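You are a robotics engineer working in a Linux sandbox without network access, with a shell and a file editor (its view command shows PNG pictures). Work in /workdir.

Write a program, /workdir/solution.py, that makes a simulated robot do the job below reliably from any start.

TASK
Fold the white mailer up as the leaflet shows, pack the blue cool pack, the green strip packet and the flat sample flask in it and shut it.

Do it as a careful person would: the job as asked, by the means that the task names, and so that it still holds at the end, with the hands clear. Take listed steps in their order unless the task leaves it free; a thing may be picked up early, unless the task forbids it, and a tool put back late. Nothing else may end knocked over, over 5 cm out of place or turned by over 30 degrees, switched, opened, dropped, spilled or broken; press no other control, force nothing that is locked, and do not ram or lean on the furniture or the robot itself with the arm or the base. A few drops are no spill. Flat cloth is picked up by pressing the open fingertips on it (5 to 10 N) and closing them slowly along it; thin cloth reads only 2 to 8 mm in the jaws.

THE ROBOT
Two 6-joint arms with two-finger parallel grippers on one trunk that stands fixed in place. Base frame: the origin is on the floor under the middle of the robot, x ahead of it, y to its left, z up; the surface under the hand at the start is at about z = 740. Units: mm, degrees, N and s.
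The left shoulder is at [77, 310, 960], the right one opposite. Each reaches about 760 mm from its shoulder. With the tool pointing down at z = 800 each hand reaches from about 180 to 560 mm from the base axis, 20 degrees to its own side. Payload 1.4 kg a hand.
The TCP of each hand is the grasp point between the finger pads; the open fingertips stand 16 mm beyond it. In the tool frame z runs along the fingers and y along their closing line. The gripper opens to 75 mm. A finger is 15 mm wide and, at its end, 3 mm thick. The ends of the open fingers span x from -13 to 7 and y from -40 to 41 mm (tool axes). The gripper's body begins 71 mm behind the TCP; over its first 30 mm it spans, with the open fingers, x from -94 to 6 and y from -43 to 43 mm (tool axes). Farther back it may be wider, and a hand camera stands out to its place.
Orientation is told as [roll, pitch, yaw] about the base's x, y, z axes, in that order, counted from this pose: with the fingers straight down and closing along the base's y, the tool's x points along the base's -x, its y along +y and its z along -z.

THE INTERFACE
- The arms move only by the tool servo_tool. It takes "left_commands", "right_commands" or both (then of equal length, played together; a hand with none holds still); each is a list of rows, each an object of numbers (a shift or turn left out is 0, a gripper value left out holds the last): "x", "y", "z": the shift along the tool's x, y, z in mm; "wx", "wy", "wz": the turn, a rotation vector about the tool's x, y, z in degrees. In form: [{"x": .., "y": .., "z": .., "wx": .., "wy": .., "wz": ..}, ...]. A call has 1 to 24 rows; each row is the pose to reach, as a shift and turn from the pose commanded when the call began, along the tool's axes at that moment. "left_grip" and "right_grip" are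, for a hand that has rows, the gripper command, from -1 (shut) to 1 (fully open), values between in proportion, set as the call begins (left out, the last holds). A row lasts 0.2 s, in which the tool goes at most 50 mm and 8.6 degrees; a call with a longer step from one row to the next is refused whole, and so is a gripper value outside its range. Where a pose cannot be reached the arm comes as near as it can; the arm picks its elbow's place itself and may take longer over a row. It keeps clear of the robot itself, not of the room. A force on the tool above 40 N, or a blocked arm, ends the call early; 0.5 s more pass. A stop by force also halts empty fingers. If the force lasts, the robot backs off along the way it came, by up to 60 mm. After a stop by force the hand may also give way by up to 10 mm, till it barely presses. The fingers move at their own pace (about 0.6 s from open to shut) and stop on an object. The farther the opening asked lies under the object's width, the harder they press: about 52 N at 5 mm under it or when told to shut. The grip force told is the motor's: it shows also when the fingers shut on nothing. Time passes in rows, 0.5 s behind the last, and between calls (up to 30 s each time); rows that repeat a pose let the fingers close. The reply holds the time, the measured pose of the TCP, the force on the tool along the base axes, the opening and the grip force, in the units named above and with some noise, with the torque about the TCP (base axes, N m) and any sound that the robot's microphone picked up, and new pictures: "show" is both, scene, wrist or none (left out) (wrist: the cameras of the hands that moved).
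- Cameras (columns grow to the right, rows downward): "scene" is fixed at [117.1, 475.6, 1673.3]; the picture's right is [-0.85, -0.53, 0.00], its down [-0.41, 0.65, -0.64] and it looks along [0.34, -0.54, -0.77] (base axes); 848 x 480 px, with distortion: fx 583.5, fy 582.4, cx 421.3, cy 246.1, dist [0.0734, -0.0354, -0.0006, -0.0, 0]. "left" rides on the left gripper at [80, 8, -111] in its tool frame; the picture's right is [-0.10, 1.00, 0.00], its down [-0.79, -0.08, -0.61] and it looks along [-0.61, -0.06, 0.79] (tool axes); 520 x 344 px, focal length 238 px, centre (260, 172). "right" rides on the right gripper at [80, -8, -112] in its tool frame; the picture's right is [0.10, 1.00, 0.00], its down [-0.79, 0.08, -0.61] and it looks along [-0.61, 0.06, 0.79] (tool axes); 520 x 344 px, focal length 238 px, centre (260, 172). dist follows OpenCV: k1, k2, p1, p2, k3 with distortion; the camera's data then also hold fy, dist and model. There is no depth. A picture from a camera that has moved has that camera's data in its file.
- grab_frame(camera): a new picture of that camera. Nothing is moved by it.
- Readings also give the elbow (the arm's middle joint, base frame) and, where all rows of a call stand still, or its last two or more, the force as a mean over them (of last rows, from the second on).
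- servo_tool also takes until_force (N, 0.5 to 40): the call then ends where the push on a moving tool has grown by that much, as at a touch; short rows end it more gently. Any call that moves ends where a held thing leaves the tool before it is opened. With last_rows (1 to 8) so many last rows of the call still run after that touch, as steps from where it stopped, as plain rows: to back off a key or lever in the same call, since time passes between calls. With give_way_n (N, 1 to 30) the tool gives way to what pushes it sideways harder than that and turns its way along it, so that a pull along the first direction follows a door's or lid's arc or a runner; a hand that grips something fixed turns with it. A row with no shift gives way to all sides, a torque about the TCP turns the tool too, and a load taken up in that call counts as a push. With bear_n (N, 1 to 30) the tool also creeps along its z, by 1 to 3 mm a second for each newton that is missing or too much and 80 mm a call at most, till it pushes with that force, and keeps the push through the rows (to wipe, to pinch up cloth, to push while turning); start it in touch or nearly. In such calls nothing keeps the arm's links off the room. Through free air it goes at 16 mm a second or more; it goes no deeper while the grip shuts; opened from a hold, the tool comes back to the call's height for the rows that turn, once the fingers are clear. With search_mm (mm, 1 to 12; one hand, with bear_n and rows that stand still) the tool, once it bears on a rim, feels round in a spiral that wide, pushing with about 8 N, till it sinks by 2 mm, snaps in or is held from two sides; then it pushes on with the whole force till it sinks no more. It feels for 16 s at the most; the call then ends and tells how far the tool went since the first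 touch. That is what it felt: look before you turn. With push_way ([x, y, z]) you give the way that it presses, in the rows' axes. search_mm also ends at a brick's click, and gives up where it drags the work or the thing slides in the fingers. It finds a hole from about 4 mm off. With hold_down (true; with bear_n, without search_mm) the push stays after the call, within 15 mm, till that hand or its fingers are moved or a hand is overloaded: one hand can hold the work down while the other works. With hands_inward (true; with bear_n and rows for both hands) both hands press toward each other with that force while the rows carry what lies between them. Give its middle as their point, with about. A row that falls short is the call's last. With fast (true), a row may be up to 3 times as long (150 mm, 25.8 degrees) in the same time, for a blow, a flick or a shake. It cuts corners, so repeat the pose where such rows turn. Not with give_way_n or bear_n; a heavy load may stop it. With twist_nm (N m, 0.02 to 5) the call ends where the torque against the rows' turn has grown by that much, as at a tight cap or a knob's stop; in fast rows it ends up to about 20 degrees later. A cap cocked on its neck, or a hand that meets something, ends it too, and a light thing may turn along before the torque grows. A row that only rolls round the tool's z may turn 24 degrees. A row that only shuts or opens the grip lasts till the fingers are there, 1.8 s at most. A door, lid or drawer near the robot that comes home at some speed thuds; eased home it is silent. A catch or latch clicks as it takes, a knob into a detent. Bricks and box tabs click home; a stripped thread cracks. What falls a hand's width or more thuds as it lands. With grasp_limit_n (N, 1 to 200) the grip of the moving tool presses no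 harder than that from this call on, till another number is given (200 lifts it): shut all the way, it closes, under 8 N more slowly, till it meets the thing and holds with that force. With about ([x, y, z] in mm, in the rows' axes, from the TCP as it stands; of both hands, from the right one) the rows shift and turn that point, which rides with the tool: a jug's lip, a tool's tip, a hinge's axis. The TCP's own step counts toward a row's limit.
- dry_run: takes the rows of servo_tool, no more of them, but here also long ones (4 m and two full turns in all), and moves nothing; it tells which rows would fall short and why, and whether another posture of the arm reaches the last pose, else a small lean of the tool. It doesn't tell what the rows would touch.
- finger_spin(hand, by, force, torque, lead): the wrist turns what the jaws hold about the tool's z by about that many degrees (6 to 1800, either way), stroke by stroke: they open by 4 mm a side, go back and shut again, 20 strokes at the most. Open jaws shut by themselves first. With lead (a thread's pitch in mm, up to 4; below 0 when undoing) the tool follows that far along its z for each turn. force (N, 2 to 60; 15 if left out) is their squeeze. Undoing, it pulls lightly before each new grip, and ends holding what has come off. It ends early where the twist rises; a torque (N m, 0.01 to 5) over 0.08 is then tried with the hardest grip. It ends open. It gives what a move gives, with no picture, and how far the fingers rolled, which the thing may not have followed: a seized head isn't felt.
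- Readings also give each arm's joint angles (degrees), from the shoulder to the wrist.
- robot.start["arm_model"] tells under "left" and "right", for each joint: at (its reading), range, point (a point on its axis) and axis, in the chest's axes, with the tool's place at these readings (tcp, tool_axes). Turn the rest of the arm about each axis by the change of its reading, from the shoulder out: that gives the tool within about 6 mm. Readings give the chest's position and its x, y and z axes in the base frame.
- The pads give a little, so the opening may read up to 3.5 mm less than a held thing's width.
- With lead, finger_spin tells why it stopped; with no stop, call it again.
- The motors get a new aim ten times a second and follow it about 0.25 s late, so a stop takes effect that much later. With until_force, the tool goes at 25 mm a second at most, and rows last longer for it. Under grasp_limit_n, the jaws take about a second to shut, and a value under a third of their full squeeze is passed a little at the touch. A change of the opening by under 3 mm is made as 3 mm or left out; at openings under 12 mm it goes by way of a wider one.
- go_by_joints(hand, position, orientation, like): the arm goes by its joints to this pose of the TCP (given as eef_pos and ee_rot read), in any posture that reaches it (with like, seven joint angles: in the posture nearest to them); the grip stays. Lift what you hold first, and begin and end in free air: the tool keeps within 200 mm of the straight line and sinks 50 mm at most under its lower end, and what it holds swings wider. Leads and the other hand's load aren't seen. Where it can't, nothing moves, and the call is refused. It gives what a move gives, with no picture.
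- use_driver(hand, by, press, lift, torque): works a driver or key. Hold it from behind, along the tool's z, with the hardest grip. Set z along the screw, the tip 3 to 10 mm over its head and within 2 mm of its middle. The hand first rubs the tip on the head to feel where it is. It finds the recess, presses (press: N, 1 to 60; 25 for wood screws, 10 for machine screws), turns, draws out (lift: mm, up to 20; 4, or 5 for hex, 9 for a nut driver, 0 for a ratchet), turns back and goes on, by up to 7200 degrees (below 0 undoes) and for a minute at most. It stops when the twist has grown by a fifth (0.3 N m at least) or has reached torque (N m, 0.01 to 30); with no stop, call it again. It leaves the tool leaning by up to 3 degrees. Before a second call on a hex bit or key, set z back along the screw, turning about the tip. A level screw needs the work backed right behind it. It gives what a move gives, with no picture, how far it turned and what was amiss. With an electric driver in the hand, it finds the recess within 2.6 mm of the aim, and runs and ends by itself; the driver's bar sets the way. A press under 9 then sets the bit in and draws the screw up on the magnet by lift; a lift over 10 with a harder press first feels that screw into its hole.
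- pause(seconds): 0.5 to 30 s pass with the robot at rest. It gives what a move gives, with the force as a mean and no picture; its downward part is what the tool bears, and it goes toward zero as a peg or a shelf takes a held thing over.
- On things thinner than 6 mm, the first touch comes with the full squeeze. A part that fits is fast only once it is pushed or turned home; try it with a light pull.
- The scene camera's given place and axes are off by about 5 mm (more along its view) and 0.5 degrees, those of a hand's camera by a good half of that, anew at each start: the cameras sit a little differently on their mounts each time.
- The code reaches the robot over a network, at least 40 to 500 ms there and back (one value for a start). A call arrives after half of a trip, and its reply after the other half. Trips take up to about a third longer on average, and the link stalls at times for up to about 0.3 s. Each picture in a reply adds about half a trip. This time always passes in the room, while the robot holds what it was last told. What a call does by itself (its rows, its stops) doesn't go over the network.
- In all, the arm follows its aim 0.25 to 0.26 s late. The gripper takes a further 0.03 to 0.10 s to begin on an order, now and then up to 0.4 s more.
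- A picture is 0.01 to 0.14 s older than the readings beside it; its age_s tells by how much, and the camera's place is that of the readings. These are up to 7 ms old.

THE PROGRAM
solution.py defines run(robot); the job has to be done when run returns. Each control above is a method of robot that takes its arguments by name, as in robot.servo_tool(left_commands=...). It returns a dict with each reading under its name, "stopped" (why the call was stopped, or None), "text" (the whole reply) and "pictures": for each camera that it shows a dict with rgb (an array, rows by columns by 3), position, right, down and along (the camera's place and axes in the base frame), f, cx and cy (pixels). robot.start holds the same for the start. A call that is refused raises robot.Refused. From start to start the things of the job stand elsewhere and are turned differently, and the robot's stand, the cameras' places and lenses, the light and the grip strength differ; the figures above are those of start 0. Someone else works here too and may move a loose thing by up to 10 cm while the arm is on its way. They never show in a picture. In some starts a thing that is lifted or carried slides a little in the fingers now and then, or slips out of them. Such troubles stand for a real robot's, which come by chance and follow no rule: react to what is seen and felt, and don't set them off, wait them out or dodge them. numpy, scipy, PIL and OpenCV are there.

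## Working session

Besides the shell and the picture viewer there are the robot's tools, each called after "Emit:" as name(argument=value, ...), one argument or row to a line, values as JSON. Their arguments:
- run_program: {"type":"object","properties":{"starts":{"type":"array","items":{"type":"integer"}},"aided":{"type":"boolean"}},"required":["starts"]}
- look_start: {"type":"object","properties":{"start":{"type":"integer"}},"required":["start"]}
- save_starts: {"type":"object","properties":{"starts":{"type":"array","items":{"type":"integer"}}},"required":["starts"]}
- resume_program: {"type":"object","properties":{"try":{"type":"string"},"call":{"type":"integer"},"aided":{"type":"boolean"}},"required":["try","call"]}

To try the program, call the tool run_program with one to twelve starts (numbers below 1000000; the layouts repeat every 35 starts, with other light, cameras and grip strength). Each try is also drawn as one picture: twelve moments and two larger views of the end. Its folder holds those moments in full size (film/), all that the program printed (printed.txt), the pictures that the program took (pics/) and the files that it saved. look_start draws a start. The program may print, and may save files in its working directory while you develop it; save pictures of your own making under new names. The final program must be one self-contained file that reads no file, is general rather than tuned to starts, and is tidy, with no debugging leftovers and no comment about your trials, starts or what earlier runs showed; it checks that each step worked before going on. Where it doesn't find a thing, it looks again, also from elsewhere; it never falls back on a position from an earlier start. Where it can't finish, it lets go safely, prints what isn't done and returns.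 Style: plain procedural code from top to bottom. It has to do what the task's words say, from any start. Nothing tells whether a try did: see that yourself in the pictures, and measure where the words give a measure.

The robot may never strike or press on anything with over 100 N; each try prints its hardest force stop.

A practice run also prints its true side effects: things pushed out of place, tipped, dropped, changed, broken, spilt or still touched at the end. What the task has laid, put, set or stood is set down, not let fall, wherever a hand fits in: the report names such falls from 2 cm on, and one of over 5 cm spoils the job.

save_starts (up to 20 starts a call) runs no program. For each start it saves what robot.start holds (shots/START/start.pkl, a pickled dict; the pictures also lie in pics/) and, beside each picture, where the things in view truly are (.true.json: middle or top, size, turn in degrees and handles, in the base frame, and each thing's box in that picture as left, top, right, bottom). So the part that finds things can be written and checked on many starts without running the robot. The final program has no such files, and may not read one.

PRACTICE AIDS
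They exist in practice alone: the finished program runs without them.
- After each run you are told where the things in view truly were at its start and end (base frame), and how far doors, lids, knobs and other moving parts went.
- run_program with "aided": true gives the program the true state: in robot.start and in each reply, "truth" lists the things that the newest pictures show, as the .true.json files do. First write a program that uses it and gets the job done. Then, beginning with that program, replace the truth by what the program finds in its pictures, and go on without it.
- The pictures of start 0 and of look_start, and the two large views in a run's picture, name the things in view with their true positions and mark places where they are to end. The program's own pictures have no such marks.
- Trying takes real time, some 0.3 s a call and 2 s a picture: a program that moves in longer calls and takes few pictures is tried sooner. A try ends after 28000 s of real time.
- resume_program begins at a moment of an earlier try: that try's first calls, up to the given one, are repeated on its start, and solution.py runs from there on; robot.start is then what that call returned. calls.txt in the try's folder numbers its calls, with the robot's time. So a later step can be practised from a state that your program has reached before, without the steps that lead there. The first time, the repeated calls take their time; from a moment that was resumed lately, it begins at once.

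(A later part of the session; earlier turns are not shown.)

```bash
cd /workdir/dev; cat main.py
```

```text
"""Fold the white mailer, pack the cool pack, the strip packet and the flask in it, and shut it."""
from collections import namedtuple
from types import SimpleNamespace

import cv2
import numpy as np
from scipy.spatial.transform import Rotation

TABLE = 740.0
LEFT, RIGHT = -1, 1
NAME = {LEFT: "left", RIGHT: "right"}
S = SimpleNamespace()


class Failed(Exception):
    pass


# ---------------------------------------------------------------- geometry

def vec(*v):
    return np.array(v, float)


def unit(v):
    v = np.array(v, float)
    return v / np.linalg.norm(v)


def sin(a):
    return np.sin(np.radians(a))


def cos(a):
    return np.cos(np.radians(a))


def atan(y, x):
    return np.degrees(np.arctan2(y, x))


def wrap(a):
    return (a + 180) % 360 - 180


def turn(v):
    """Rotation matrix of a rotation vector in degrees."""
    return cv2.Rodrigues(np.radians(np.array(v, float)))[0]


def turn_of(R):
    return np.degrees(Rotation.from_matrix(R).as_rotvec())


def rx(a):
    return turn((a, 0, 0))


def ry(a):
    return turn((0, a, 0))


def rz(a):
    return turn((0, 0, a))


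def attitude(along, camera):
    """Tool axes with the fingers pointing along one direction and the camera's side facing another."""
    z = unit(along)
    x = unit(vec(*camera) - z * (z @ vec(*camera)))
    return np.c_[x, np.cross(z, x), z]


def leaning(heading, lean, roll=0):
    """Fingers that point down and by `lean` toward `heading`; with no roll the camera trails."""
    return rz(heading) @ ry(-lean) @ rz(roll) @ DOWN


DOWN = np.diag([-1.0, 1.0, -1.0])

# ---------------------------------------------------------------- the arms

LOW = vec(-148, -88, 2, -88, 2, -118)
HIGH = vec(173, 118, 175, 88, 178, 118)
STIFFNESS = vec(60, 68, 60, 12, 11.3, 9)  # N m per radian
FRICTION = vec(.3, .5, .5, .4, .4, .3)  # degrees by which a joint trails its command
FLANGE = np.array([[0, 0, 1.0], [0, 1, 0], [-1, 0, 0]])
TIP = vec(0, 0, 16)
HAND_CORNERS = np.array([(x, y * s, z) for s in (1, -1) for x, y, z in (
    (104, 22, -104), (104, 22, -138), (70, 22, -104), (8, 43, -60), (8, 43, -101), (-94, 43, -50), (-94, 43, -101),
    (-44, 32, -190), (-12, 0, -190))], float)


def shoulder(hand):
    return vec(60, -300 * hand, 960)


def chain(hand, q):
    """The tool's place and axes, and a point and the axis of each joint."""
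    R = rz(hand * q[0])
    p0 = shoulder(hand)
    p1 = p0 + R @ vec(20, 0, 0)
    axes = [vec(0, 0, hand)] + [R[:, 1]] * 3
    R = R @ ry(q[1])
    p2 = p1 + R @ vec(0, 0, 264)
    R = R @ ry(q[2] - 90)
    p3 = p2 + R @ vec(245, 0, 60)
    R = R @ ry(q[3])
    p4 = p3 + R @ vec(74, 0, 0)
    axes.append(-hand * R[:, 2])
    R = R @ rz(-hand * (q[4] - 90))
    axes.append(hand * R[:, 0])
    R = R @ rx(hand * q[5])
    return p4 + R @ vec(166.3, 0, -44), R @ FLANGE, np.array([p0, p1, p2, p3, p4, p4]), np.array(axes)


def joints(hand, p, R):
    """Joint angles for a tool pose, and how many degrees they keep from their limits."""
    w = p - R @ vec(44, 0, 166.3) - shoulder(hand)
    azimuth = atan(w[1], w[0])
    M = rz(-azimuth) @ R @ FLANGE.T
    swing = np.degrees(np.arcsin(np.clip(M[1, 0], -1, 1)))
    pitch = wrap(atan(-M[2, 0], M[0, 0]) - 90) + 90
    N = (ry(pitch) @ rz(swing)).T @ M
    u, v = np.hypot(w[0], w[1]) - 20 - 74 * cos(pitch), w[2] + 74 * sin(pitch)
    span, upper, fore = np.hypot(u, v), 264, np.hypot(245, 60)
    bend = np.degrees(np.arccos(np.clip((span ** 2 - upper ** 2 - fore ** 2) / (2 * upper * fore), -1, 1)))
    lift = atan(u, v) - atan(fore * sin(bend), upper + fore * cos(bend))
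    elbow = bend + atan(60, 245)
    q = vec(hand * azimuth, lift, elbow, pitch - lift - elbow + 90, 90 - hand * swing, hand * atan(N[2, 1], N[1, 1]))
    return q, min((q - LOW).min(), (HIGH - q).min(), (upper + fore - span) / 2)


def read_pose(hand):
    R = Rotation.from_euler("xyz", S.reply[NAME[hand] + "_ee_rot"], degrees=True).as_matrix() @ DOWN
    return vec(*S.reply[NAME[hand] + "_eef_pos"]), R


def read_joints(hand):
    return joints(hand, *read_pose(hand))[0]


def joint_error(hand):
    """True minus read joint angles: the joints' offsets and the first joint's play."""
    return S.offset[hand] + vec(S.play[hand] * S.slack[hand], 0, 0, 0, 0, 0)


def true_pose(hand):
    return chain(hand, read_joints(hand) + joint_error(hand))[:2]


def width(hand):
    return S.reply[NAME[hand] + "_width"]


# A waypoint: where a point of the tool is to be, the tool's axes, the force that it is to exert,
# that point in tool axes, and the longest step of a row on the way there.
Way = namedtuple("Way", "at R force point step")


def way(at, R, force=(0, 0, 0), point=TIP, step=45):
    return Way(vec(*at), R, vec(*force), vec(*point), step)


def box_way(at, R, force=(0, 0, 0), point=TIP, step=45):
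    """The same, given in the mailer's frame."""
    M = rz(S.box[2])
    return way(from_box(at), M @ R, M @ vec(*force), point, step)


def from_box(at):
    return vec(S.box[0], S.box[1], TABLE) + rz(S.box[2]) @ vec(*at)


def to_box(at):
    return rz(-S.box[2]) @ (at - vec(S.box[0], S.box[1], TABLE))


def point_now(hand, point=TIP):
    p, R = true_pose(hand)
    return p + R @ vec(*point)


def way_joints(hand, w):
    """Joint angles for a waypoint, and how well they keep from their limits and the hand from the trunk."""
    p = w.at - w.R @ w.point
    q, margin = joints(hand, p, w.R)
    corners = HAND_CORNERS @ w.R.T + p
    from_trunk = np.maximum(corners[:, 0] - 160, np.abs(corners[:, 2] - 821) - 41).min()
    return q, min(margin, from_trunk / 3)


def between(a, b, n):
    start = a.at + a.R @ (b.point - a.point)
    spin = turn_of(a.R.T @ b.R)
    return [Way(start + (b.at - start) * t, a.R @ turn(spin * t), a.force + (b.force - a.force) * t, b.point, b.step)
            for t in np.arange(1, n + 1) / n]


def rows_between(a, b):
    far = np.linalg.norm(b.at - a.at - a.R @ (b.point - a.point)) + 3 * np.linalg.norm(b.force - a.force)
    spin = np.linalg.norm(turn_of(a.R.T @ b.R))
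    return between(a, b, max(1, int(np.ceil(max(far / b.step, spin / (15 if b.step >= 30 else 8)) - .01))))


def command_for(hand, w):
    """The pose to command so that the soft, rubbing, miscalibrated arm gets to a waypoint with its force."""
    q = way_joints(hand, w)[0]
    points, axes = chain(hand, q)[2:]
    give = np.degrees(np.cross(axes, (w.at - points) / 1000) @ w.force / STIFFNESS)
    S.drift[hand] = np.clip(S.drift[hand] + (q - S.last_joints[hand]) / .4, -1, 1)
    S.last_joints[hand] = q
    S.slack[hand] = np.clip(-S.drift[hand][0] - give[0] / .15, -1, 1)
    q = q + give + FRICTION * S.drift[hand] - joint_error(hand)
    if w.force.any():
        q[2] = max(q[2], 20)
    return chain(hand, np.clip(q, np.maximum(LOW + 1, (-200, -200, 18, -200, -200, -200)), HIGH - 1))[:2]


def move(ways, grips=None, dwell=0, **options):
    """Takes each hand through its waypoints, all hands together; grips are openings in mm."""
    paths = {}
    for hand, hand_ways in ways.items():
        paths[hand] = []
        for w in hand_ways:
            for row in rows_between(S.aim[hand], w):
                paths[hand].append(command_for(hand, row))
            S.aim[hand] = w
    for hand in grips or {}:
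        paths.setdefault(hand, [])
    count = max(1, max(len(path) for path in paths.values()) + dwell)
    for hand, path in paths.items():
        path += [path[-1] if path else S.command[hand]] * (count - len(path))
    for first in range(0, count, 24):
        call, fast = dict(options), False
        for hand, path in paths.items():
            p0, R0 = S.command[hand]
            rows = []
            for p, R in path[first:first + 24]:
                fast |= np.linalg.norm(p - S.command[hand][0]) > 48
                fast |= np.linalg.norm(turn_of(S.command[hand][1].T @ R)) > 8.4
                rows.append(dict(zip(("x", "y", "z", "wx", "wy", "wz"), map(float, (*R0.T @ (p - p0), *turn_of(R0.T @ R))))))
                S.command[hand] = p, R
            call[NAME[hand] + "_commands"] = rows
            if hand in (grips or {}):
                call[NAME[hand] + "_grip"] = float(np.clip(grips[hand] / 37.5 - 1, -1, 1))
        if fast:
            call["fast"] = True
        S.reply = S.robot.servo_tool(**call)
        S.heard += S.reply["text"]
        if S.reply["stopped"] or "out of reach" in S.reply["text"]:
            for hand in paths:
                take_pose_as_aim(hand)
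            return False
    return True


def take_pose_as_aim(hand):
    S.command[hand] = read_pose(hand)
    S.last_joints[hand] = read_joints(hand) + joint_error(hand)
    S.aim[hand] = way(point_now(hand), true_pose(hand)[1])


def begin(robot):
    S.robot, S.reply, S.heard = robot, robot.start, ""
    S.offset = {hand: np.zeros(6) for hand in NAME}
    S.drift = {hand: np.zeros(6) for hand in NAME}
    S.play = {hand: .3 for hand in NAME}
    S.slack = {hand: 0.0 for hand in NAME}
    S.command, S.aim, S.last_joints = {}, {}, {}
    S.folds = {name: 0.0 for name in PANELS if name != "base"}
    S.tone = {hand: unit((15, 11, 7)) for hand in NAME}
    S.mount = {hand: told_mount(hand, robot.start["pictures"][NAME[hand]]) for hand in NAME}
    S.box = vec(420, 0, 0)
    S.doubt = np.diag(vec(300, 300, 180, *[1, 1, 1.5, 2.5, 2.5, 2.5, .3] * 2) ** 2)
    for hand in NAME:
        take_pose_as_aim(hand)


# ---------------------------------------------------------------- the mailer
# Its frame: the origin under the middle of the base, x to its right, y toward the lid.

CARD = 2.6
Panel = namedtuple("Panel", "parent hinge axis outline")


def mirrored(half):
    return np.array(half + [(-x, y) for x, y in half[::-1] if x], float)


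PANELS = {
    "base": Panel(None, (0, 0), (1, 0), mirrored([(98.2, 54), (98.2, -54)])),
    "front": Panel("base", (0, -54), (-1, 0), mirrored([(96, -54), (96, -117), (10, -117), (7, -110), (0, -107)])),
    "back": Panel("base", (0, 54), (1, 0), mirrored([(96, 117), (96, 54)])),
    "lid": Panel("back", (0, 117), (1, 0), mirrored([(88.4, 221.5), (88.4, 117)])),
    "flap": Panel("lid", (0, 221.5), (1, 0),
                  mirrored([(62, 277.5), (70, 276), (77, 271.5), (81.5, 265), (83, 257), (83, 221.5)])),
}
for side in NAME:
    ear = np.array([(95, 114.5), (120, 113), (144, 99), (144, 60), (141, 57), (95, 57)])
    for name, parent, x, outline in (
            ("front ear", "front", 95, ear[::-1] * (1, -1)),
            ("back ear", "back", 95, ear),
            ("outer", "base", 98.2, [(98.2, 55.3), (162, 55.3), (162, -55.3), (98.2, -55.3)]),
            ("top", ("outer", side), 161.2, [(161.2, 52), (168.2, 52), (168.2, -52), (161.2, -52)]),
            ("inner", ("top", side), 168.2, [(168.2, 51.8), (227.5, 49), (227.5, -49), (168.2, -51.8)]),
            ("wing", "lid", 87, [(87, 215.8), (140.5, 196), (140.5, 164), (132, 151), (122, 139), (110, 128.5),
                                 (98, 121.5), (87, 119)])):
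        PANELS[name, side] = Panel(parent, (side * x, 0), (0, -side), (np.array(outline) * (side, 1))[::side])


def panel_frames(folds):
    """For each panel, the turn and shift that take a point of the flat blank to its folded place."""
    frames = {"base": (np.eye(3), np.zeros(3))}
    for name, panel in PANELS.items():
        if panel.parent:
            R, p = frames[panel.parent]
            hinge, fold = vec(*panel.hinge, CARD / 2), turn(vec(*panel.axis, 0) * folds.get(name, 0))
            frames[name] = R @ fold, p + R @ (hinge - fold @ hinge)
    return frames


def on_panel(name, x, y, folds, above=0):
    R, p = panel_frames(folds)[name]
    return R @ vec(x, y, CARD / 2 + above) + p


def lineage(name):
    return [name] + lineage(PANELS[name].parent) if name else []


def rim_samples(outline, step=6):
    """Points along an outline and its direction there."""
    samples = []
    for a, b in zip(outline, np.roll(outline, -1, 0)):
        n = int(np.linalg.norm(b - a) / step + .3)
        samples += [(*(a + (b - a) * (k + .5) / n), *unit(b - a)) for k in range(n)]
    return np.array(samples)


RIMS = {name: rim_samples(panel.outline) for name, panel in PANELS.items()}

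# ---------------------------------------------------------------- pictures

# `contrast` is each pixel's distance from the table's colour, `table` marks the pixels that have that colour.
Shot = namedtuple("Shot", "hand joints slack opening f centre rgb contrast table")
FINGER_EDGE = np.array([(6, .1, 16), (6, 1.8, 16), (6.8, 5.6, -11.6), (6.8, 22.8, -51.5)])


def shot_of(hand, picture):
    rgb = cv2.GaussianBlur(picture["rgb"].astype(np.float32), (0, 0), .7)
    r, g, b = rgb.transpose(2, 0, 1)
    brown = (r > 1.45 * b) & (r > 1.12 * g) & (r < 1.75 * g) & (g > 1.1 * b) & (r > 45)
    if brown.sum() > 3000:
        S.tone[hand] = unit(np.median(rgb[brown], 0))
    contrast = np.linalg.norm(np.cross(rgb, S.tone[hand]), axis=2).astype(np.float32)
    table = (contrast < .13 * np.linalg.norm(rgb, axis=2)) & (r > 35)
    return Shot(hand, read_joints(hand), S.slack[hand], width(hand), picture["f"], vec(picture["cx"], picture["cy"]),
                rgb, contrast, table)


def snap(hand):
    return shot_of(hand, S.robot.grab_frame(camera=NAME[hand])["pictures"][NAME[hand]])


def told_mount(hand, picture):
    p, R = read_pose(hand)
    u, _, v = np.linalg.svd(np.c_[picture["right"], picture["down"], picture["along"]])
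    return R.T @ (picture["position"] - p), R.T @ u @ v


def shot_chain(shot):
    play = vec(S.play[shot.hand] * shot.slack, 0, 0, 0, 0, 0)
    return chain(shot.hand, shot.joints + S.offset[shot.hand] + play)


def camera_of(shot):
    p, R = shot_chain(shot)[:2]
    place, axes = S.mount[shot.hand]
    return p + R @ place, R @ axes


def project(shot, camera, points):
    seen = (points - camera[0]) @ camera[1]
    return shot.centre + shot.f * seen[..., :2] / np.maximum(seen[..., 2:], 5)


def sample(image, uv):
    return cv2.remap(image, uv[..., 0].astype(np.float32), uv[..., 1].astype(np.float32), cv2.INTER_LINEAR)


def robust_step(J, misses, scale, information, so_far):
    """A Gauss-Newton step that discounts outliers, and the information that the measurements add."""
    step = np.zeros(J.shape[1])
    for _ in range(6):
        weights = 1 / (1 + ((misses - J @ step) / scale) ** 2) ** 2
        gained = J.T @ (J * weights[:, None])
        step = np.linalg.solve(gained + information, J.T @ (weights * misses) - information @ so_far)
    return step, gained


def find_mount(shot):
    """Corrects the camera's place on the hand from the outline of the open fingers against the white card."""
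    grey = shot.rgb.mean(2)
    place, axes = S.mount[shot.hand]
    edge = FINGER_EDGE + (0, shot.opening / 2, 0)
    stretches = [(a * (1, s, 1), b * (1, s, 1), s, n)
                 for s in (1, -1) for a, b, n in zip(edge, edge[1:], (6, 12, 16))]
    points = np.array([a + (b - a) * (k + 2) / (n + 3) for a, b, s, n in stretches for k in range(n)])
    along = np.array([unit(b - a) * s for a, b, s, n in stretches for k in range(n)])
    tips = np.array([(6, s * (shot.opening / 2 + .9), 16) for s in (1, -1)])
    found = []
    for u, v in project(shot, (place, axes), tips).astype(int):
        patch = grey[v - 14:v + 22, u - 14:u + 15]
        labels = cv2.connectedComponents((patch < np.percentile(patch, (10, 90)).mean()).astype(np.uint8))[1]
        if np.percentile(patch[0], 20) < 2 * np.percentile(patch, 5) or not labels[-1].any():
            return None
        rows, columns = np.nonzero(labels == np.bincount(labels[-1][labels[-1] > 0]).argmax())
        found.append((u - 14 + columns[rows <= rows.min() + 1].mean(), v - 14.5 + rows.min()))

    def slopes(at, shift):
        return np.stack([project(shot, (place + shift + e * .01, axes), at) - project(shot, (place + shift, axes), at)
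                         for e in np.eye(3)], -1) / .01

    shift = np.zeros(3)
    for _ in range(3):
        misses = (found - project(shot, (place + shift, axes), tips)).ravel()
        shift += robust_step(slopes(tips, shift).reshape(4, 3), misses, 100, np.eye(3) * .02, shift)[0]
    coarse = shift.copy()
    for reach in (5, 3, 2):
        uv = project(shot, (place + shift, axes), points)
        normal = normals(project(shot, (place + shift, axes), points + along * .1) - uv)
        offsets = np.arange(-reach - .5, reach + .51, .25)
        values = sample(grey, uv[:, None] + normal[:, None] * offsets[:, None])
        rise = np.maximum(values[:, 4:] - values[:, :-4], 0)
        peak = np.maximum(rise - .6 * rise.max(1, keepdims=True), 0) + 1e-9
        clear = rise.max(1) > 8
        J = np.einsum("nij,ni->nj", slopes(points, shift), normal)
        shift += robust_step(J[clear], (peak @ offsets[2:-2] / peak.sum(1))[clear], 1, np.eye(3) * .05, shift - coarse)[0]
    return shift + (1, 0, -2.5) if np.linalg.norm(shift) < 12 else None


def normals(directions):
    return np.c_[directions[:, 1], -directions[:, 0]] / (np.linalg.norm(directions, axis=1)[:, None] + 1e-9)


def find_edges(shot, uv, normal, reach):
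    """How far along each outward normal a thing gives way to the table, and whether it does."""
    offsets = np.arange(-reach - 3, reach + 3.01, .5)
    lines = uv[:, None] + normal[:, None] * offsets[:, None]
    contrast, table = sample(shot.contrast, lines), sample(shot.table.astype(np.float32), lines)
    drop = (contrast[:, 5:-7] - contrast[:, 7:-5]) * (contrast[:, 1:-11] > 30) * (table[:, 12:] > .5)
    n, k = np.arange(len(uv)), np.argmax(drop * np.exp(-.5 * (offsets[6:-6] / reach) ** 2), 1)
    k = np.clip(k, 1, drop.shape[1] - 2)
    before, at, after = drop[n, k - 1], drop[n, k], drop[n, k + 1]
    fine = np.clip((before - after) / (2 * (before - 2 * at + after) - 1e-6), -1, 1)
    return offsets[6:-6][k] + fine / 2, at > 7


def placed_panels(box, folds, eye):
    """Each panel's axes, and the place of its origin on the face that is turned to the eye."""
    M, placed = rz(box[2]), {}
    for name, (R, p) in panel_frames(folds).items():
        R, p = M @ R, M @ p + (box[0], box[1], TABLE)
        placed[name] = R, p + R[:, 2] * CARD * (R[:, 2] @ (eye - p) > 0)
    return placed


def silhouette(polygons, shape):
    mask = np.zeros(shape, np.uint8)
    for polygon in polygons:
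        cv2.fillPoly(mask, [np.round(np.clip(polygon, -4000, 4000) * 8).astype(np.int32)], 1, shift=3)
    return mask


def outlines(placed):
    return [PANELS[name].outline @ R[:, :2].T + p for name, (R, p) in placed.items()]


def mailer_rim(shot, camera, folds):
    """The points of the mailer's silhouette in a picture: place, pixel, outward normal and panel."""
    placed = placed_panels(S.box, folds, camera[0])
    names = [name for name in placed for _ in RIMS[name]]
    points = np.concatenate([RIMS[name][:, :2] @ R[:, :2].T + p for name, (R, p) in placed.items()])
    along = np.concatenate([RIMS[name][:, 2:] @ R[:, :2].T for name, (R, p) in placed.items()])
    uv = project(shot, camera, points)
    normal = normals(project(shot, camera, points + along) - uv)
    covered = silhouette([project(shot, camera, o) for o in outlines(placed)], shot.table.shape).astype(np.float32)
    ahead, behind = (sample(covered, uv[:, None] + normal[:, None] * vec(2, 3.5, 5)[:, None] * s) for s in (1, -1))
    normal[ahead[:, 0] > behind[:, 0]] *= -1
    keep = (np.minimum(ahead.max(1), behind.max(1)) < .3) & (np.abs(ahead[:, 0] - behind[:, 0]) > .6)
    keep &= (np.abs(uv - shot.centre) < shot.centre - 3).all(1) & ((points - camera[0]) @ camera[1][:, 2] > 40)
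    return points[keep], uv[keep], normal[keep], [name for name, kept in zip(names, keep) if kept]


def state_of(hand):
    """Where a hand's six joint offsets and its play lie in the estimated state, after the mailer's x, y and yaw."""
    return np.arange(7) + (3 if hand == LEFT else 10)


def fit_mailer(shot, loose=None, reaches=(10, 7, 5, 3, 2), guess=None):
    """Fits the mailer's outline to a picture: a Kalman update of its pose, of the arm's errors and of
    the loose folds (name: doubt in degrees). A guess is the pose at which the mailer seems to lie.
    Returns how many points of the outline were found."""
    hand, loose = shot.hand, loose or {}
    information = np.diag(1 / vec(*np.ones(17), 1.2, 1.2, 1.2, .4, .4, .4, *loose.values()) ** 2)
    information[:17, :17] = np.linalg.inv(S.doubt)
    so_far, found, targets = np.zeros(len(information)), 0, None
    if guess is not None:
        flat = np.c_[np.concatenate([rim[::4, :2] for rim in RIMS.values()]), np.zeros(sum(len(rim[::4]) for rim in RIMS.values()))]
        targets = project(shot, camera_of(shot), flat @ rz(guess[2]).T + (guess[0], guess[1], TABLE))
        near = (np.abs(targets - shot.centre) < shot.centre).all(1)
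        flat, targets = flat[near], targets[near]
    for reach in (0, 0, 0) * (guess is not None) + tuple(reaches):
        p, R, pivots, axes = shot_chain(shot)
        tip, (eye, lens) = p + R @ TIP, camera_of(shot)
        camera = tip + turn(so_far[20:23]) @ (eye - tip) + so_far[17:20], turn(so_far[20:23]) @ lens
        if reach:
            points, uv, normal, names = mailer_rim(shot, camera, S.folds)
            if len(points) < 10:
                return 0
            misses, clear = find_edges(shot, uv, normal, reach)
        else:
            points = np.tile(flat @ rz(S.box[2]).T + from_box((0, 0, 0)), (2, 1))
            normal, names = np.repeat(np.eye(2), len(flat), 0), ["base"] * len(points)
            misses = ((np.tile(targets, (2, 1)) - project(shot, camera, points)) * normal).sum(1)
            clear = np.ones(len(points), bool)
        here = project(shot, camera, points)
        slope = np.stack([((project(shot, camera, points + e * .1) - here) * normal).sum(1) / .1 for e in np.eye(3)], 1)

        def swing(axis, pivot):
            return np.radians(np.cross(points - pivot, slope) @ axis)

        J = np.zeros((len(points), len(so_far)))
        J[:, :3] = np.c_[slope[:, :2], swing(vec(0, 0, 1), from_box((0, 0, 0)))]
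        J[:, state_of(hand)] = -np.c_[np.transpose([swing(*joint) for joint in zip(axes, pivots)]),
                                      swing(axes[0], pivots[0]) * shot.slack]
        J[:, 17:23] = -np.c_[slope, np.transpose([swing(e, tip) for e in np.eye(3)])]
        placed = placed_panels(S.box, S.folds, eye)
        for k, name in enumerate(loose):
            R, p = placed[name]
            rides = [name in lineage(n) for n in names]
            J[:, 23 + k] = swing(R[:, :2] @ PANELS[name].axis, p + R[:, :2] @ PANELS[name].hinge) * rides
        step, gained = robust_step(J[clear], misses[clear], max(reach / 3, .8) if reach else 1000, information, so_far)
        found = int((clear & (np.abs(misses - J @ step) < 1.2)).sum())
        so_far += step
        S.box = S.box + step[:3]
        for h in NAME:
            S.offset[h], S.play[h] = S.offset[h] + step[state_of(h)[:6]], S.play[h] + step[state_of(h)[6]]
        for k, name in enumerate(loose):
            S.folds[name] += step[23 + k]
    S.doubt = np.linalg.inv(information + gained)[:17, :17]
    S.wobble = so_far[17:23]
    return found


def doubt_mailer(shift, yaw):
    """Notes that the mailer may have moved."""
    S.doubt[:3, :3] += np.diag(vec(shift, shift, yaw) ** 2)


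def from_above(shot, image, middle, half, cell, height=0.0):
    """A picture redrawn as a square map of the table: rows along x, columns along y."""
    steps = np.arange(-half, half + 1) * cell
    grid = np.stack(np.broadcast_arrays(middle[0] + steps[:, None], middle[1] + steps, TABLE + height), -1)
    return sample(image.astype(np.float32), project(shot, camera_of(shot), grid))


def search_mailer(shot, middle, reach, yaws, cell=4.0):
    """The pose near `middle` at which the mailer's silhouette best matches the gap in the table's colour."""
    eye, half, spare = camera_of(shot)[0], int(320 / cell), int(reach / cell)
    table = from_above(shot, shot.table, middle, half + spare, cell)
    best = -1, None
    for yaw in yaws:
        shadows = [(eye + (o - eye) * (eye[2] - TABLE) / np.maximum(eye[2] - o[:, 2:], 20))[:, :2]
                   for o in outlines(placed_panels((middle[0], middle[1], yaw), S.folds, eye))]
        shape = silhouette([(o - middle[:2])[:, ::-1] / cell + half for o in shadows], (2 * half + 1,) * 2)
        blurred = cv2.GaussianBlur(shape.astype(np.float32), (0, 0), 12 / cell)
        pattern = np.where(shape, -.1 - 2 * (1 - blurred), 2 * blurred).astype(np.float32)
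        _, score, _, (column, row) = cv2.minMaxLoc(cv2.matchTemplate(table, pattern, cv2.TM_CCORR))
        if score > best[0]:
            best = score, vec(middle[0] + (row - spare) * cell, middle[1] + (column - spare) * cell, yaw)
    return best[0] * cell ** 2 / 10, best[1]


# ---------------------------------------------------------------- looking about

def home(hand):
    return way((290, -290 * hand, TABLE + 190), DOWN)


def reachable(hand, ways, margin=3):
    return all(way_joints(hand, w)[1] > margin for w in ways)


def view_way(hand, target, R, distance, slant=18):
    """Puts the hand's camera at a distance from a target, which it sees at a slant from the fingers' direction."""
    return way(target - R @ vec(-sin(slant), 0, cos(slant)) * distance, R, point=S.mount[hand][0])


def heading_from_shoulder(hand, at):
    return atan(at[1] - shoulder(hand)[1], at[0] - shoulder(hand)[0])


def look(hand, loose=None, search=0):
    """Refits the mailer to a new picture, after a search that many mm round its expected place if asked."""
    shot = snap(hand)
    guess = search_mailer(shot, S.box, search, S.box[2] + np.arange(-1, 1.01, 3 / search ** .6) * search / 4)[1] if search else None
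    return fit_mailer(shot, loose, guess=guess)


def find_blank():
    shots = [shot_of(hand, S.robot.start["pictures"][NAME[hand]]) for hand in NAME]
    score, pose, shot = max(((*search_mailer(shot, vec(420, 0), 240, np.arange(-180, 180, 6)), shot) for shot in shots),
                            key=lambda found: found[0])
    S.box = pose
    return fit_mailer(shot) > 70


def calibrate(hand):
    """Views the flat blank from several postures, which tells the arm's errors and the camera's place."""
    middle = from_box((0, 10, 0))
    heading = heading_from_shoulder(hand, middle)
    shifts = []
    for lean, roll, distance, slant in ((5, 0, 300, 18), (15, -70, 280, 18), (35, 0, 260, 18), (15, 70, 280, 18),
                                        (5, 0, 205, 38), (10, 30 * hand, 205, 38)):
        views = [view_way(hand, middle, leaning(heading, lean + more, roll), distance, slant) for more in range(0, 40, 5)]
        views = [w for w in views if reachable(hand, [w]) and (w.at + w.R @ (TIP - w.point))[2] > TABLE + 35]
        if not views:
            continue
        move({hand: [views[0]._replace(step=70)]}, {hand: 75}, dwell=1)
        shot = snap(hand)
        shifts += [shift for shift in [find_mount(shot)] if shift is not None]
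        yield shot
    if shifts:
        S.mount[hand] = S.mount[hand][0] + np.median(shifts, 0), S.mount[hand][1]


def survey():
    if not find_blank():
        raise Failed("the mailer was not found")
    for hand in NAME:
        move({-hand: [home(-hand)]})
        for shot in list(calibrate(hand)):
            fit_mailer(shot, guess=search_mailer(shot, S.box, 40, S.box[2] + np.arange(-9, 10, 3))[1])
```

```bash
cd /workdir/dev; cat common.py; echo ------------; cat harness.py; echo -----------; cat build.py; echo ----------; cat dry.py
```

```text
def tilted(toward_x, toward_y, camera):
    """Fingers that point down, their tips leading by these angles; the camera's side faces a heading."""
    return attitude((np.tan(np.radians(toward_x)), np.tan(np.radians(toward_y)), -1), (cos(camera), sin(camera), 0))


def raised(w, height, step=45):
    return w._replace(at=w.at + (0, 0, height), force=np.zeros(3), step=step)


def pushing(w, *force):
    return w._replace(force=rz(S.box[2]) @ vec(*force))


def easy(hand, at):
    """An attitude in which the hand reaches a place with its fingers as upright as may be."""
    far = np.linalg.norm((at - shoulder(hand))[:2])
    heading = heading_from_shoulder(hand, at)
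    lean = np.interp(far, (400, 720), (0, 52))
    return leaning(heading, lean, np.interp(far, (330, 450), (50, 0)) * hand - heading * .5)


def poses_between(start, goal, n):
    return [start + t * vec(*(goal - start)[:2], wrap(goal[2] - start[2])) for t in np.linspace(0, 1, n + 1)]


def press_spots(names, poses):
    """For each hand the best place on the named flat panels to drag the mailer through these poses by."""
    flat = silhouette([(PANELS[name].outline + 300) / 4 for name in names], (150, 150))
    spots = np.argwhere(cv2.erode(cv2.dilate(flat, np.ones((3, 3))), np.ones((9, 9))))[:, ::-1] * 4.0 - 300
    paths = np.array([spots @ rz(pose[2])[:2, :2].T + pose[:2] for pose in poses])
    chosen = {}
    for hand in NAME:
        far = np.linalg.norm(paths - shoulder(hand)[:2], axis=2).max(0)
        aside = (-hand * (paths[..., 1] - np.array(poses)[:, 1:2])).min(0)
        fit = (paths[..., 0].min(0) > max(S.edge + 20, 255)) & (far < 610)
        chosen[hand] = np.argmax(np.where(fit, np.minimum(aside, 130 + aside / 10) - np.maximum(far - 480, 0) / 4, -1e6))
        if not fit.any():
            return None
    apart = paths[:, chosen[LEFT], 1] - paths[:, chosen[RIGHT], 1]
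    return {hand: paths[:, chosen[hand]] for hand in NAME} if apart.min() > 175 else None


def slide_to(goal, names, press=8):
    """Drags and turns the mailer to a pose, in strokes of two fingertips pressed on its flat panels."""
    for _ in range(8):
        spin = wrap(goal[2] - S.box[2])
        if abs(spin) < 5 and np.linalg.norm((goal - S.box)[:2]) < 15:
            return
        for most in (100, 80, 65, 50, 35, 20, 0):
            end = vec(goal[0], goal[1], S.box[2] + np.clip(spin * 1.12, -most, most))
            poses = poses_between(S.box, end, int(max(abs(end[2] - S.box[2]) / 7, np.linalg.norm((end - S.box)[:2]) / 22)) + 2)
            paths = press_spots(names, poses)
            if paths:
                break
        else:
            raise Failed("the mailer lies out of reach")
        ways = {}
        for hand, path in paths.items():
            path = np.c_[path, np.full(len(path), TABLE + CARD)]
            down = way(path[0], easy(hand, path[0]), (0, 0, -press), step=20)
            ways[hand] = [raised(down, 60, 70), raised(down, 12), down] + [
                way(b, easy(hand, b), unit(b - a) * press * .75 + (0, 0, -press), step=60) for a, b in zip(path, path[1:])]
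        move({hand: ways[hand][:2] for hand in NAME}, {hand: 0 for hand in NAME})
        move({hand: ways[hand][2:] for hand in NAME})
        move({hand: [raised(S.aim[hand], 0), raised(S.aim[hand], 70)] for hand in NAME})
        S.box = end
        doubt_mailer(20, 8)
        for hand in NAME:
            look(hand, search=50)


def pad_of(R, heading, opening):
    """The tip of the finger whose pad faces a heading."""
    return vec(0, -opening / 2 * np.sign(R[:, 1] @ (cos(heading), sin(heading), 0)), 16)


def landing(w, height=60):
    """From above down to a waypoint, whose force comes only after the touch."""
    return [raised(w, height, 70), raised(w, 10, 30), raised(w, -1, 12), w._replace(step=20)]


def prise(hand, name, x, y, heading, roll, top, squeeze=9, press=17):
    """Lifts a flat panel: one fingertip stands behind its hinge, the other grips its edge, and the hand tips over."""
    axis, inward = vec(*PANELS[name].axis, 0), vec(cos(heading), sin(heading), 0)
    R = leaning(heading, 3, roll)
    foot = vec(x, y, CARD) + inward * 69
    move({hand: landing(box_way(foot, R, (0, 0, -press), pad_of(R, heading + 180, 75)))}, {hand: 75})
    move({}, {hand: 0}, grasp_limit_n=squeeze)
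    heel = pad_of(R, heading + 180, width(hand))
    for ts in ((5, 10), (15,), (20,), (25,), (top,)):
        move({hand: [box_way(foot, turn(axis * t) @ R, (0, 0, -press), heel, step=12) for t in ts]})
    move({hand: [raised(S.aim[hand], 0), raised(S.aim[hand], 60)]}, {hand: 75}, grasp_limit_n=200)


def felt_force(hand):
    """The force that a hand exerts, judged by how far the soft arm stays behind its aim."""
    w = S.aim[hand]
    points, axes = chain(hand, read_joints(hand) + joint_error(hand))[2:]
    levers = np.cross(axes, (w.at - points) / 1000)
    softness = 1000 * levers.T @ (levers / STIFFNESS[:, None])
    return w.force + np.linalg.solve(softness + np.eye(3) * .5, w.at - point_now(hand, w.point))


def hinge_of(name, folds):
    """A panel's hinge axis in the base frame."""
    return rz(S.box[2]) @ panel_frames(folds)[name][0] @ vec(*PANELS[name].axis, 0)


def sweep(hand, name, way_at, angles, most):
    """Pushes a panel round its hinge in steps, each with the force that the last one took."""
    for before, angle in zip(angles, angles[1:]):
        force = turn(hinge_of(name, S.folds) * (angle - before)) @ felt_force(hand)
        move({hand: [way_at(angle)._replace(force=force * min(1, most / np.linalg.norm(force)))]})
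------------


# ================================================================ dev harness
import os, pickle, glob, time, re, traceback
np.set_printoptions(precision=1, suppress=True, linewidth=200)
ORDER = ['front wall', 'back wall', 'lid', 'tuck flap'] + [s + ' ' + n for s in ('left', 'right') for n in ('front ear', 'back ear', 'outer wall', 'wall top', 'inner wall', 'lid wing')]
SHORT = ['F', 'B', 'Lid', 'Tk'] + [s + n for s in 'lr' for n in ('fe', 'be', 'O', 'T', 'I', 'W')]
KEYS = ['front', 'back', 'lid', 'flap'] + [(n, s) for s in (-1, 1) for n in ('front ear', 'back ear', 'outer', 'top', 'inner', 'wing')]
D = SimpleNamespace(n=0, T={}, t=0, f=None, t0=time.time(), verbose=True, strict=True, fits=[])
START = int((re.findall(r'start(\d+)', os.getcwd()) or [0])[-1])


def log(*a):
    print(f'[{D.n} {D.t:.0f}s]', *a, file=D.f, flush=True)


def tbox():
    m = D.T['white mailer']
    return vec(*m['centre'][:2], m['yaw'])


def tfolds():
    return {k: D.T['white mailer ' + n]['now'] for k, n in zip(KEYS, ORDER) if 'white mailer ' + n in D.T}


def tline():
    if 'white mailer' not in D.T:
        return ''
    m = D.T['white mailer']
    return f"box {m['centre'][0]:.0f} {m['centre'][1]:.0f} {m['yaw']:.0f}" + (f" tilt{m['tilt']}" if m['tilt'] else '') + ' ' + ' '.join(
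        f"{k}={D.T['white mailer ' + n]['now']:.0f}" for k, n in zip(SHORT, ORDER) if 'white mailer ' + n in D.T and abs(D.T['white mailer ' + n]['now']) > 1.5)


def tip_line(h):
    M = rz(-S.box[2])
    return f"{'LR'[h > 0]} aim{to_box(S.aim[h].at + S.aim[h].R @ (TIP - S.aim[h].point)).round().astype(int)} tip{to_box(point_now(h)).round().astype(int)} f{(M @ felt_force(h)).round().astype(int)} w{width(h):.0f}"


class Proxy:
    def __init__(s, robot):
        s.robot, s.start, s.Refused = robot, robot.start, robot.Refused
        s.note(robot.start)

    def note(s, r):
        for t in r.get('truth') or []:
            D.T[t['name']] = t
        D.t = r.get('t', D.t)

    def __getattr__(s, name):
        def call(**kw):
            r = getattr(s.robot, name)(**kw)
            D.n += 1
            s.note(r)
            if name == 'servo_tool':
                S.reply = r
                snd = [l[:90] for l in r['text'].split('\n') if re.search('sound|heard|click|thud|short', l)]
                if D.verbose or r['stopped'] or snd:
                    log(*[tip_line(h) for h in NAME if NAME[h] + '_commands' in kw], '|', tline(), *snd, *(['STOP ' + r['stopped'][:80]] if r['stopped'] else []))
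            return r
        return call


def keep():
    os.makedirs('st', exist_ok=True)
    d = {k: v for k, v in S.__dict__.items() if k != 'robot'}
    d['reply'] = {k: v for k, v in S.reply.items() if k != 'pictures'}
    d['aim'] = {h: tuple(w) for h, w in S.aim.items()}
    pickle.dump((d, D.T), open(f'st/{D.n}.pkl', 'wb'))


def save(tag=''):
    keep()
    log('SAVE', tag, f'real {time.time() - D.t0:.0f}s', tline())


def setup(robot, res=None):
    D.f = open('log.txt', 'w')
    if res:
        d, D.T = pickle.load(open(glob.glob(f'/workdir/runs/{res[0]}')[0] + f'/st/{res[1]}.pkl', 'rb'))
        S.__dict__.update(d)
        S.aim = {h: Way(*w) for h, w in S.aim.items()}
        D.n = res[1]
        S.robot = Proxy(robot)
    else:
        begin(Proxy(robot))


def scene(tag=''):
    S.robot.grab_frame(camera='scene')
    keep()


_fit = fit_mailer


def fit_mailer(shot, loose=None, *a, **kw):
    before = S.box.copy()
    p0 = shot_chain(shot)[0]
    n = _fit(shot, loose, *a, **kw)
    if 'white mailer' in D.T:
        D.fits.append(dict(n=D.n, hand=shot.hand, q=shot.joints, slack=shot.slack, opening=shot.opening, box=tbox(), folds=tfolds(), mount=S.mount[shot.hand], est=S.box.copy(), rgb=shot.rgb.astype(np.uint8)))
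        pickle.dump(D.fits[-1], open(f'fit{len(D.fits)}.pkl', 'wb'))
    e = S.box - tbox() if 'white mailer' in D.T else S.box
    log('FIT', 'LR'[shot.hand > 0], n, 'dbox', S.box - before, 'err', vec(e[0], e[1], wrap(e[2])), 'dtcp', shot_chain(shot)[0] - p0, 'wob', getattr(S, 'wobble', ''),
        *[f'{k}={S.folds[k]:.0f}/{tfolds().get(k)}' for k in loose or {}])
    return n
DRY = False


_move = move


def move(*a, **k):
    r = _move(*a, **k)
    keep()
    if not r and D.strict:
        scene()
        raise Failed('stopped')
    return r
-----------
import sys
src=open('/workdir/dev/main.py').read()
if len(sys.argv)>1:
    src+=open('/workdir/dev/harness.py').read()+'\n\n'+open('/workdir/dev/common.py').read()+'\n\n'+open(sys.argv[1]).read()
compile(src,'s','exec'); open('/workdir/solution.py','w').write(src)
----------
# runs solution.py against a fake robot that follows commands exactly (no pictures): catches slips in the code, limits and arm-arm meetings
import sys,os,pickle,numpy as np
os.makedirs('/tmp/dry_start27',exist_ok=True); os.chdir('/tmp/dry_start27'); sys.path.insert(0,'/workdir'); sys.path.insert(0,'/workdir/dev')
import solution as M, geo
from scipy.spatial.transform import Rotation as Ro
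from scipy.spatial import cKDTree
class Fake:
    Refused=RuntimeError
    def __init__(s):
        s.start=pickle.load(open('/workdir/shots/27/start.pkl','rb')); s.r=dict(s.start); s.r['text']=''; s.r['stopped']=None; s.t=0; s.cmd=None
    def servo_tool(s,**k):
        rows=len(k.get('left_commands') or k['right_commands']); worst={}; gap=(999,)
        for i in range(rows):
            now={}
            for h,n in M.NAME.items():
                p,R=s.cmd[h]
                if n+'_commands' in k:
                    r=k[n+'_commands'][i]; p,R=p+R@[r['x'],r['y'],r['z']],R@M.turn([r['wx'],r['wy'],r['wz']])
                    q,m=M.way_joints(h,M.way(p,R,point=(0,0,0)))
                    if m<worst.get(n,(6,))[0]: worst[n]=(round(m),i+1,q.round())
                now[h]=p,R
            C={h:geo.handpts(h,geo.way(*now[h],point=(0,0,0)),s.r[M.NAME[h]+'_width'])[0] for h in now}
            if np.linalg.norm(now[1][0]-now[-1][0])<420:
                T=cKDTree(np.concatenate([v[::3] for v in C[1].values()]))
                gap=min([gap]+[(round(T.query(v[::3],distance_upper_bound=60)[0].min().clip(0,999)),i+1,kk) for kk,v in C[-1].items()])
        s.cmd=now; s.r=dict(s.r)
        if worst or gap[0]<25: print('call',M.D.n+1,worst,'gap',gap)
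        for h,n in M.NAME.items():
            if n+'_commands' in k:
                w=M.S.aim[h]; p,R=M.chain(h,M.way_joints(h,w)[0]-M.joint_error(h))[:2]
                s.r[n+'_eef_pos']=p; s.r[n+'_ee_rot']=Ro.from_matrix(R@M.DOWN).as_euler('xyz',degrees=True)
                if n+'_grip' in k: s.r[n+'_width']=(k[n+'_grip']+1)*37.5
        s.t+=rows*.2+.7; s.r['t']=s.t; s.r['text']=''; s.r['stopped']=None; return s.r
    def grab_frame(s,camera): return {'pictures':s.start['pictures']}
    def pause(s,seconds): return s.r
M.look=lambda *a,**k: 200
M.fit_mailer=lambda *a,**k: 200
_setup=M.setup
def setup(robot,res=None):
    _setup(robot,res)
    if res: robot.r=dict(M.S.reply)
    robot.cmd=dict(M.S.command)
M.setup=setup; M.DRY=True
if __name__=='__main__':
    f=Fake(); M.run(f); print('sim time',f.t,'calls',M.D.n)
```

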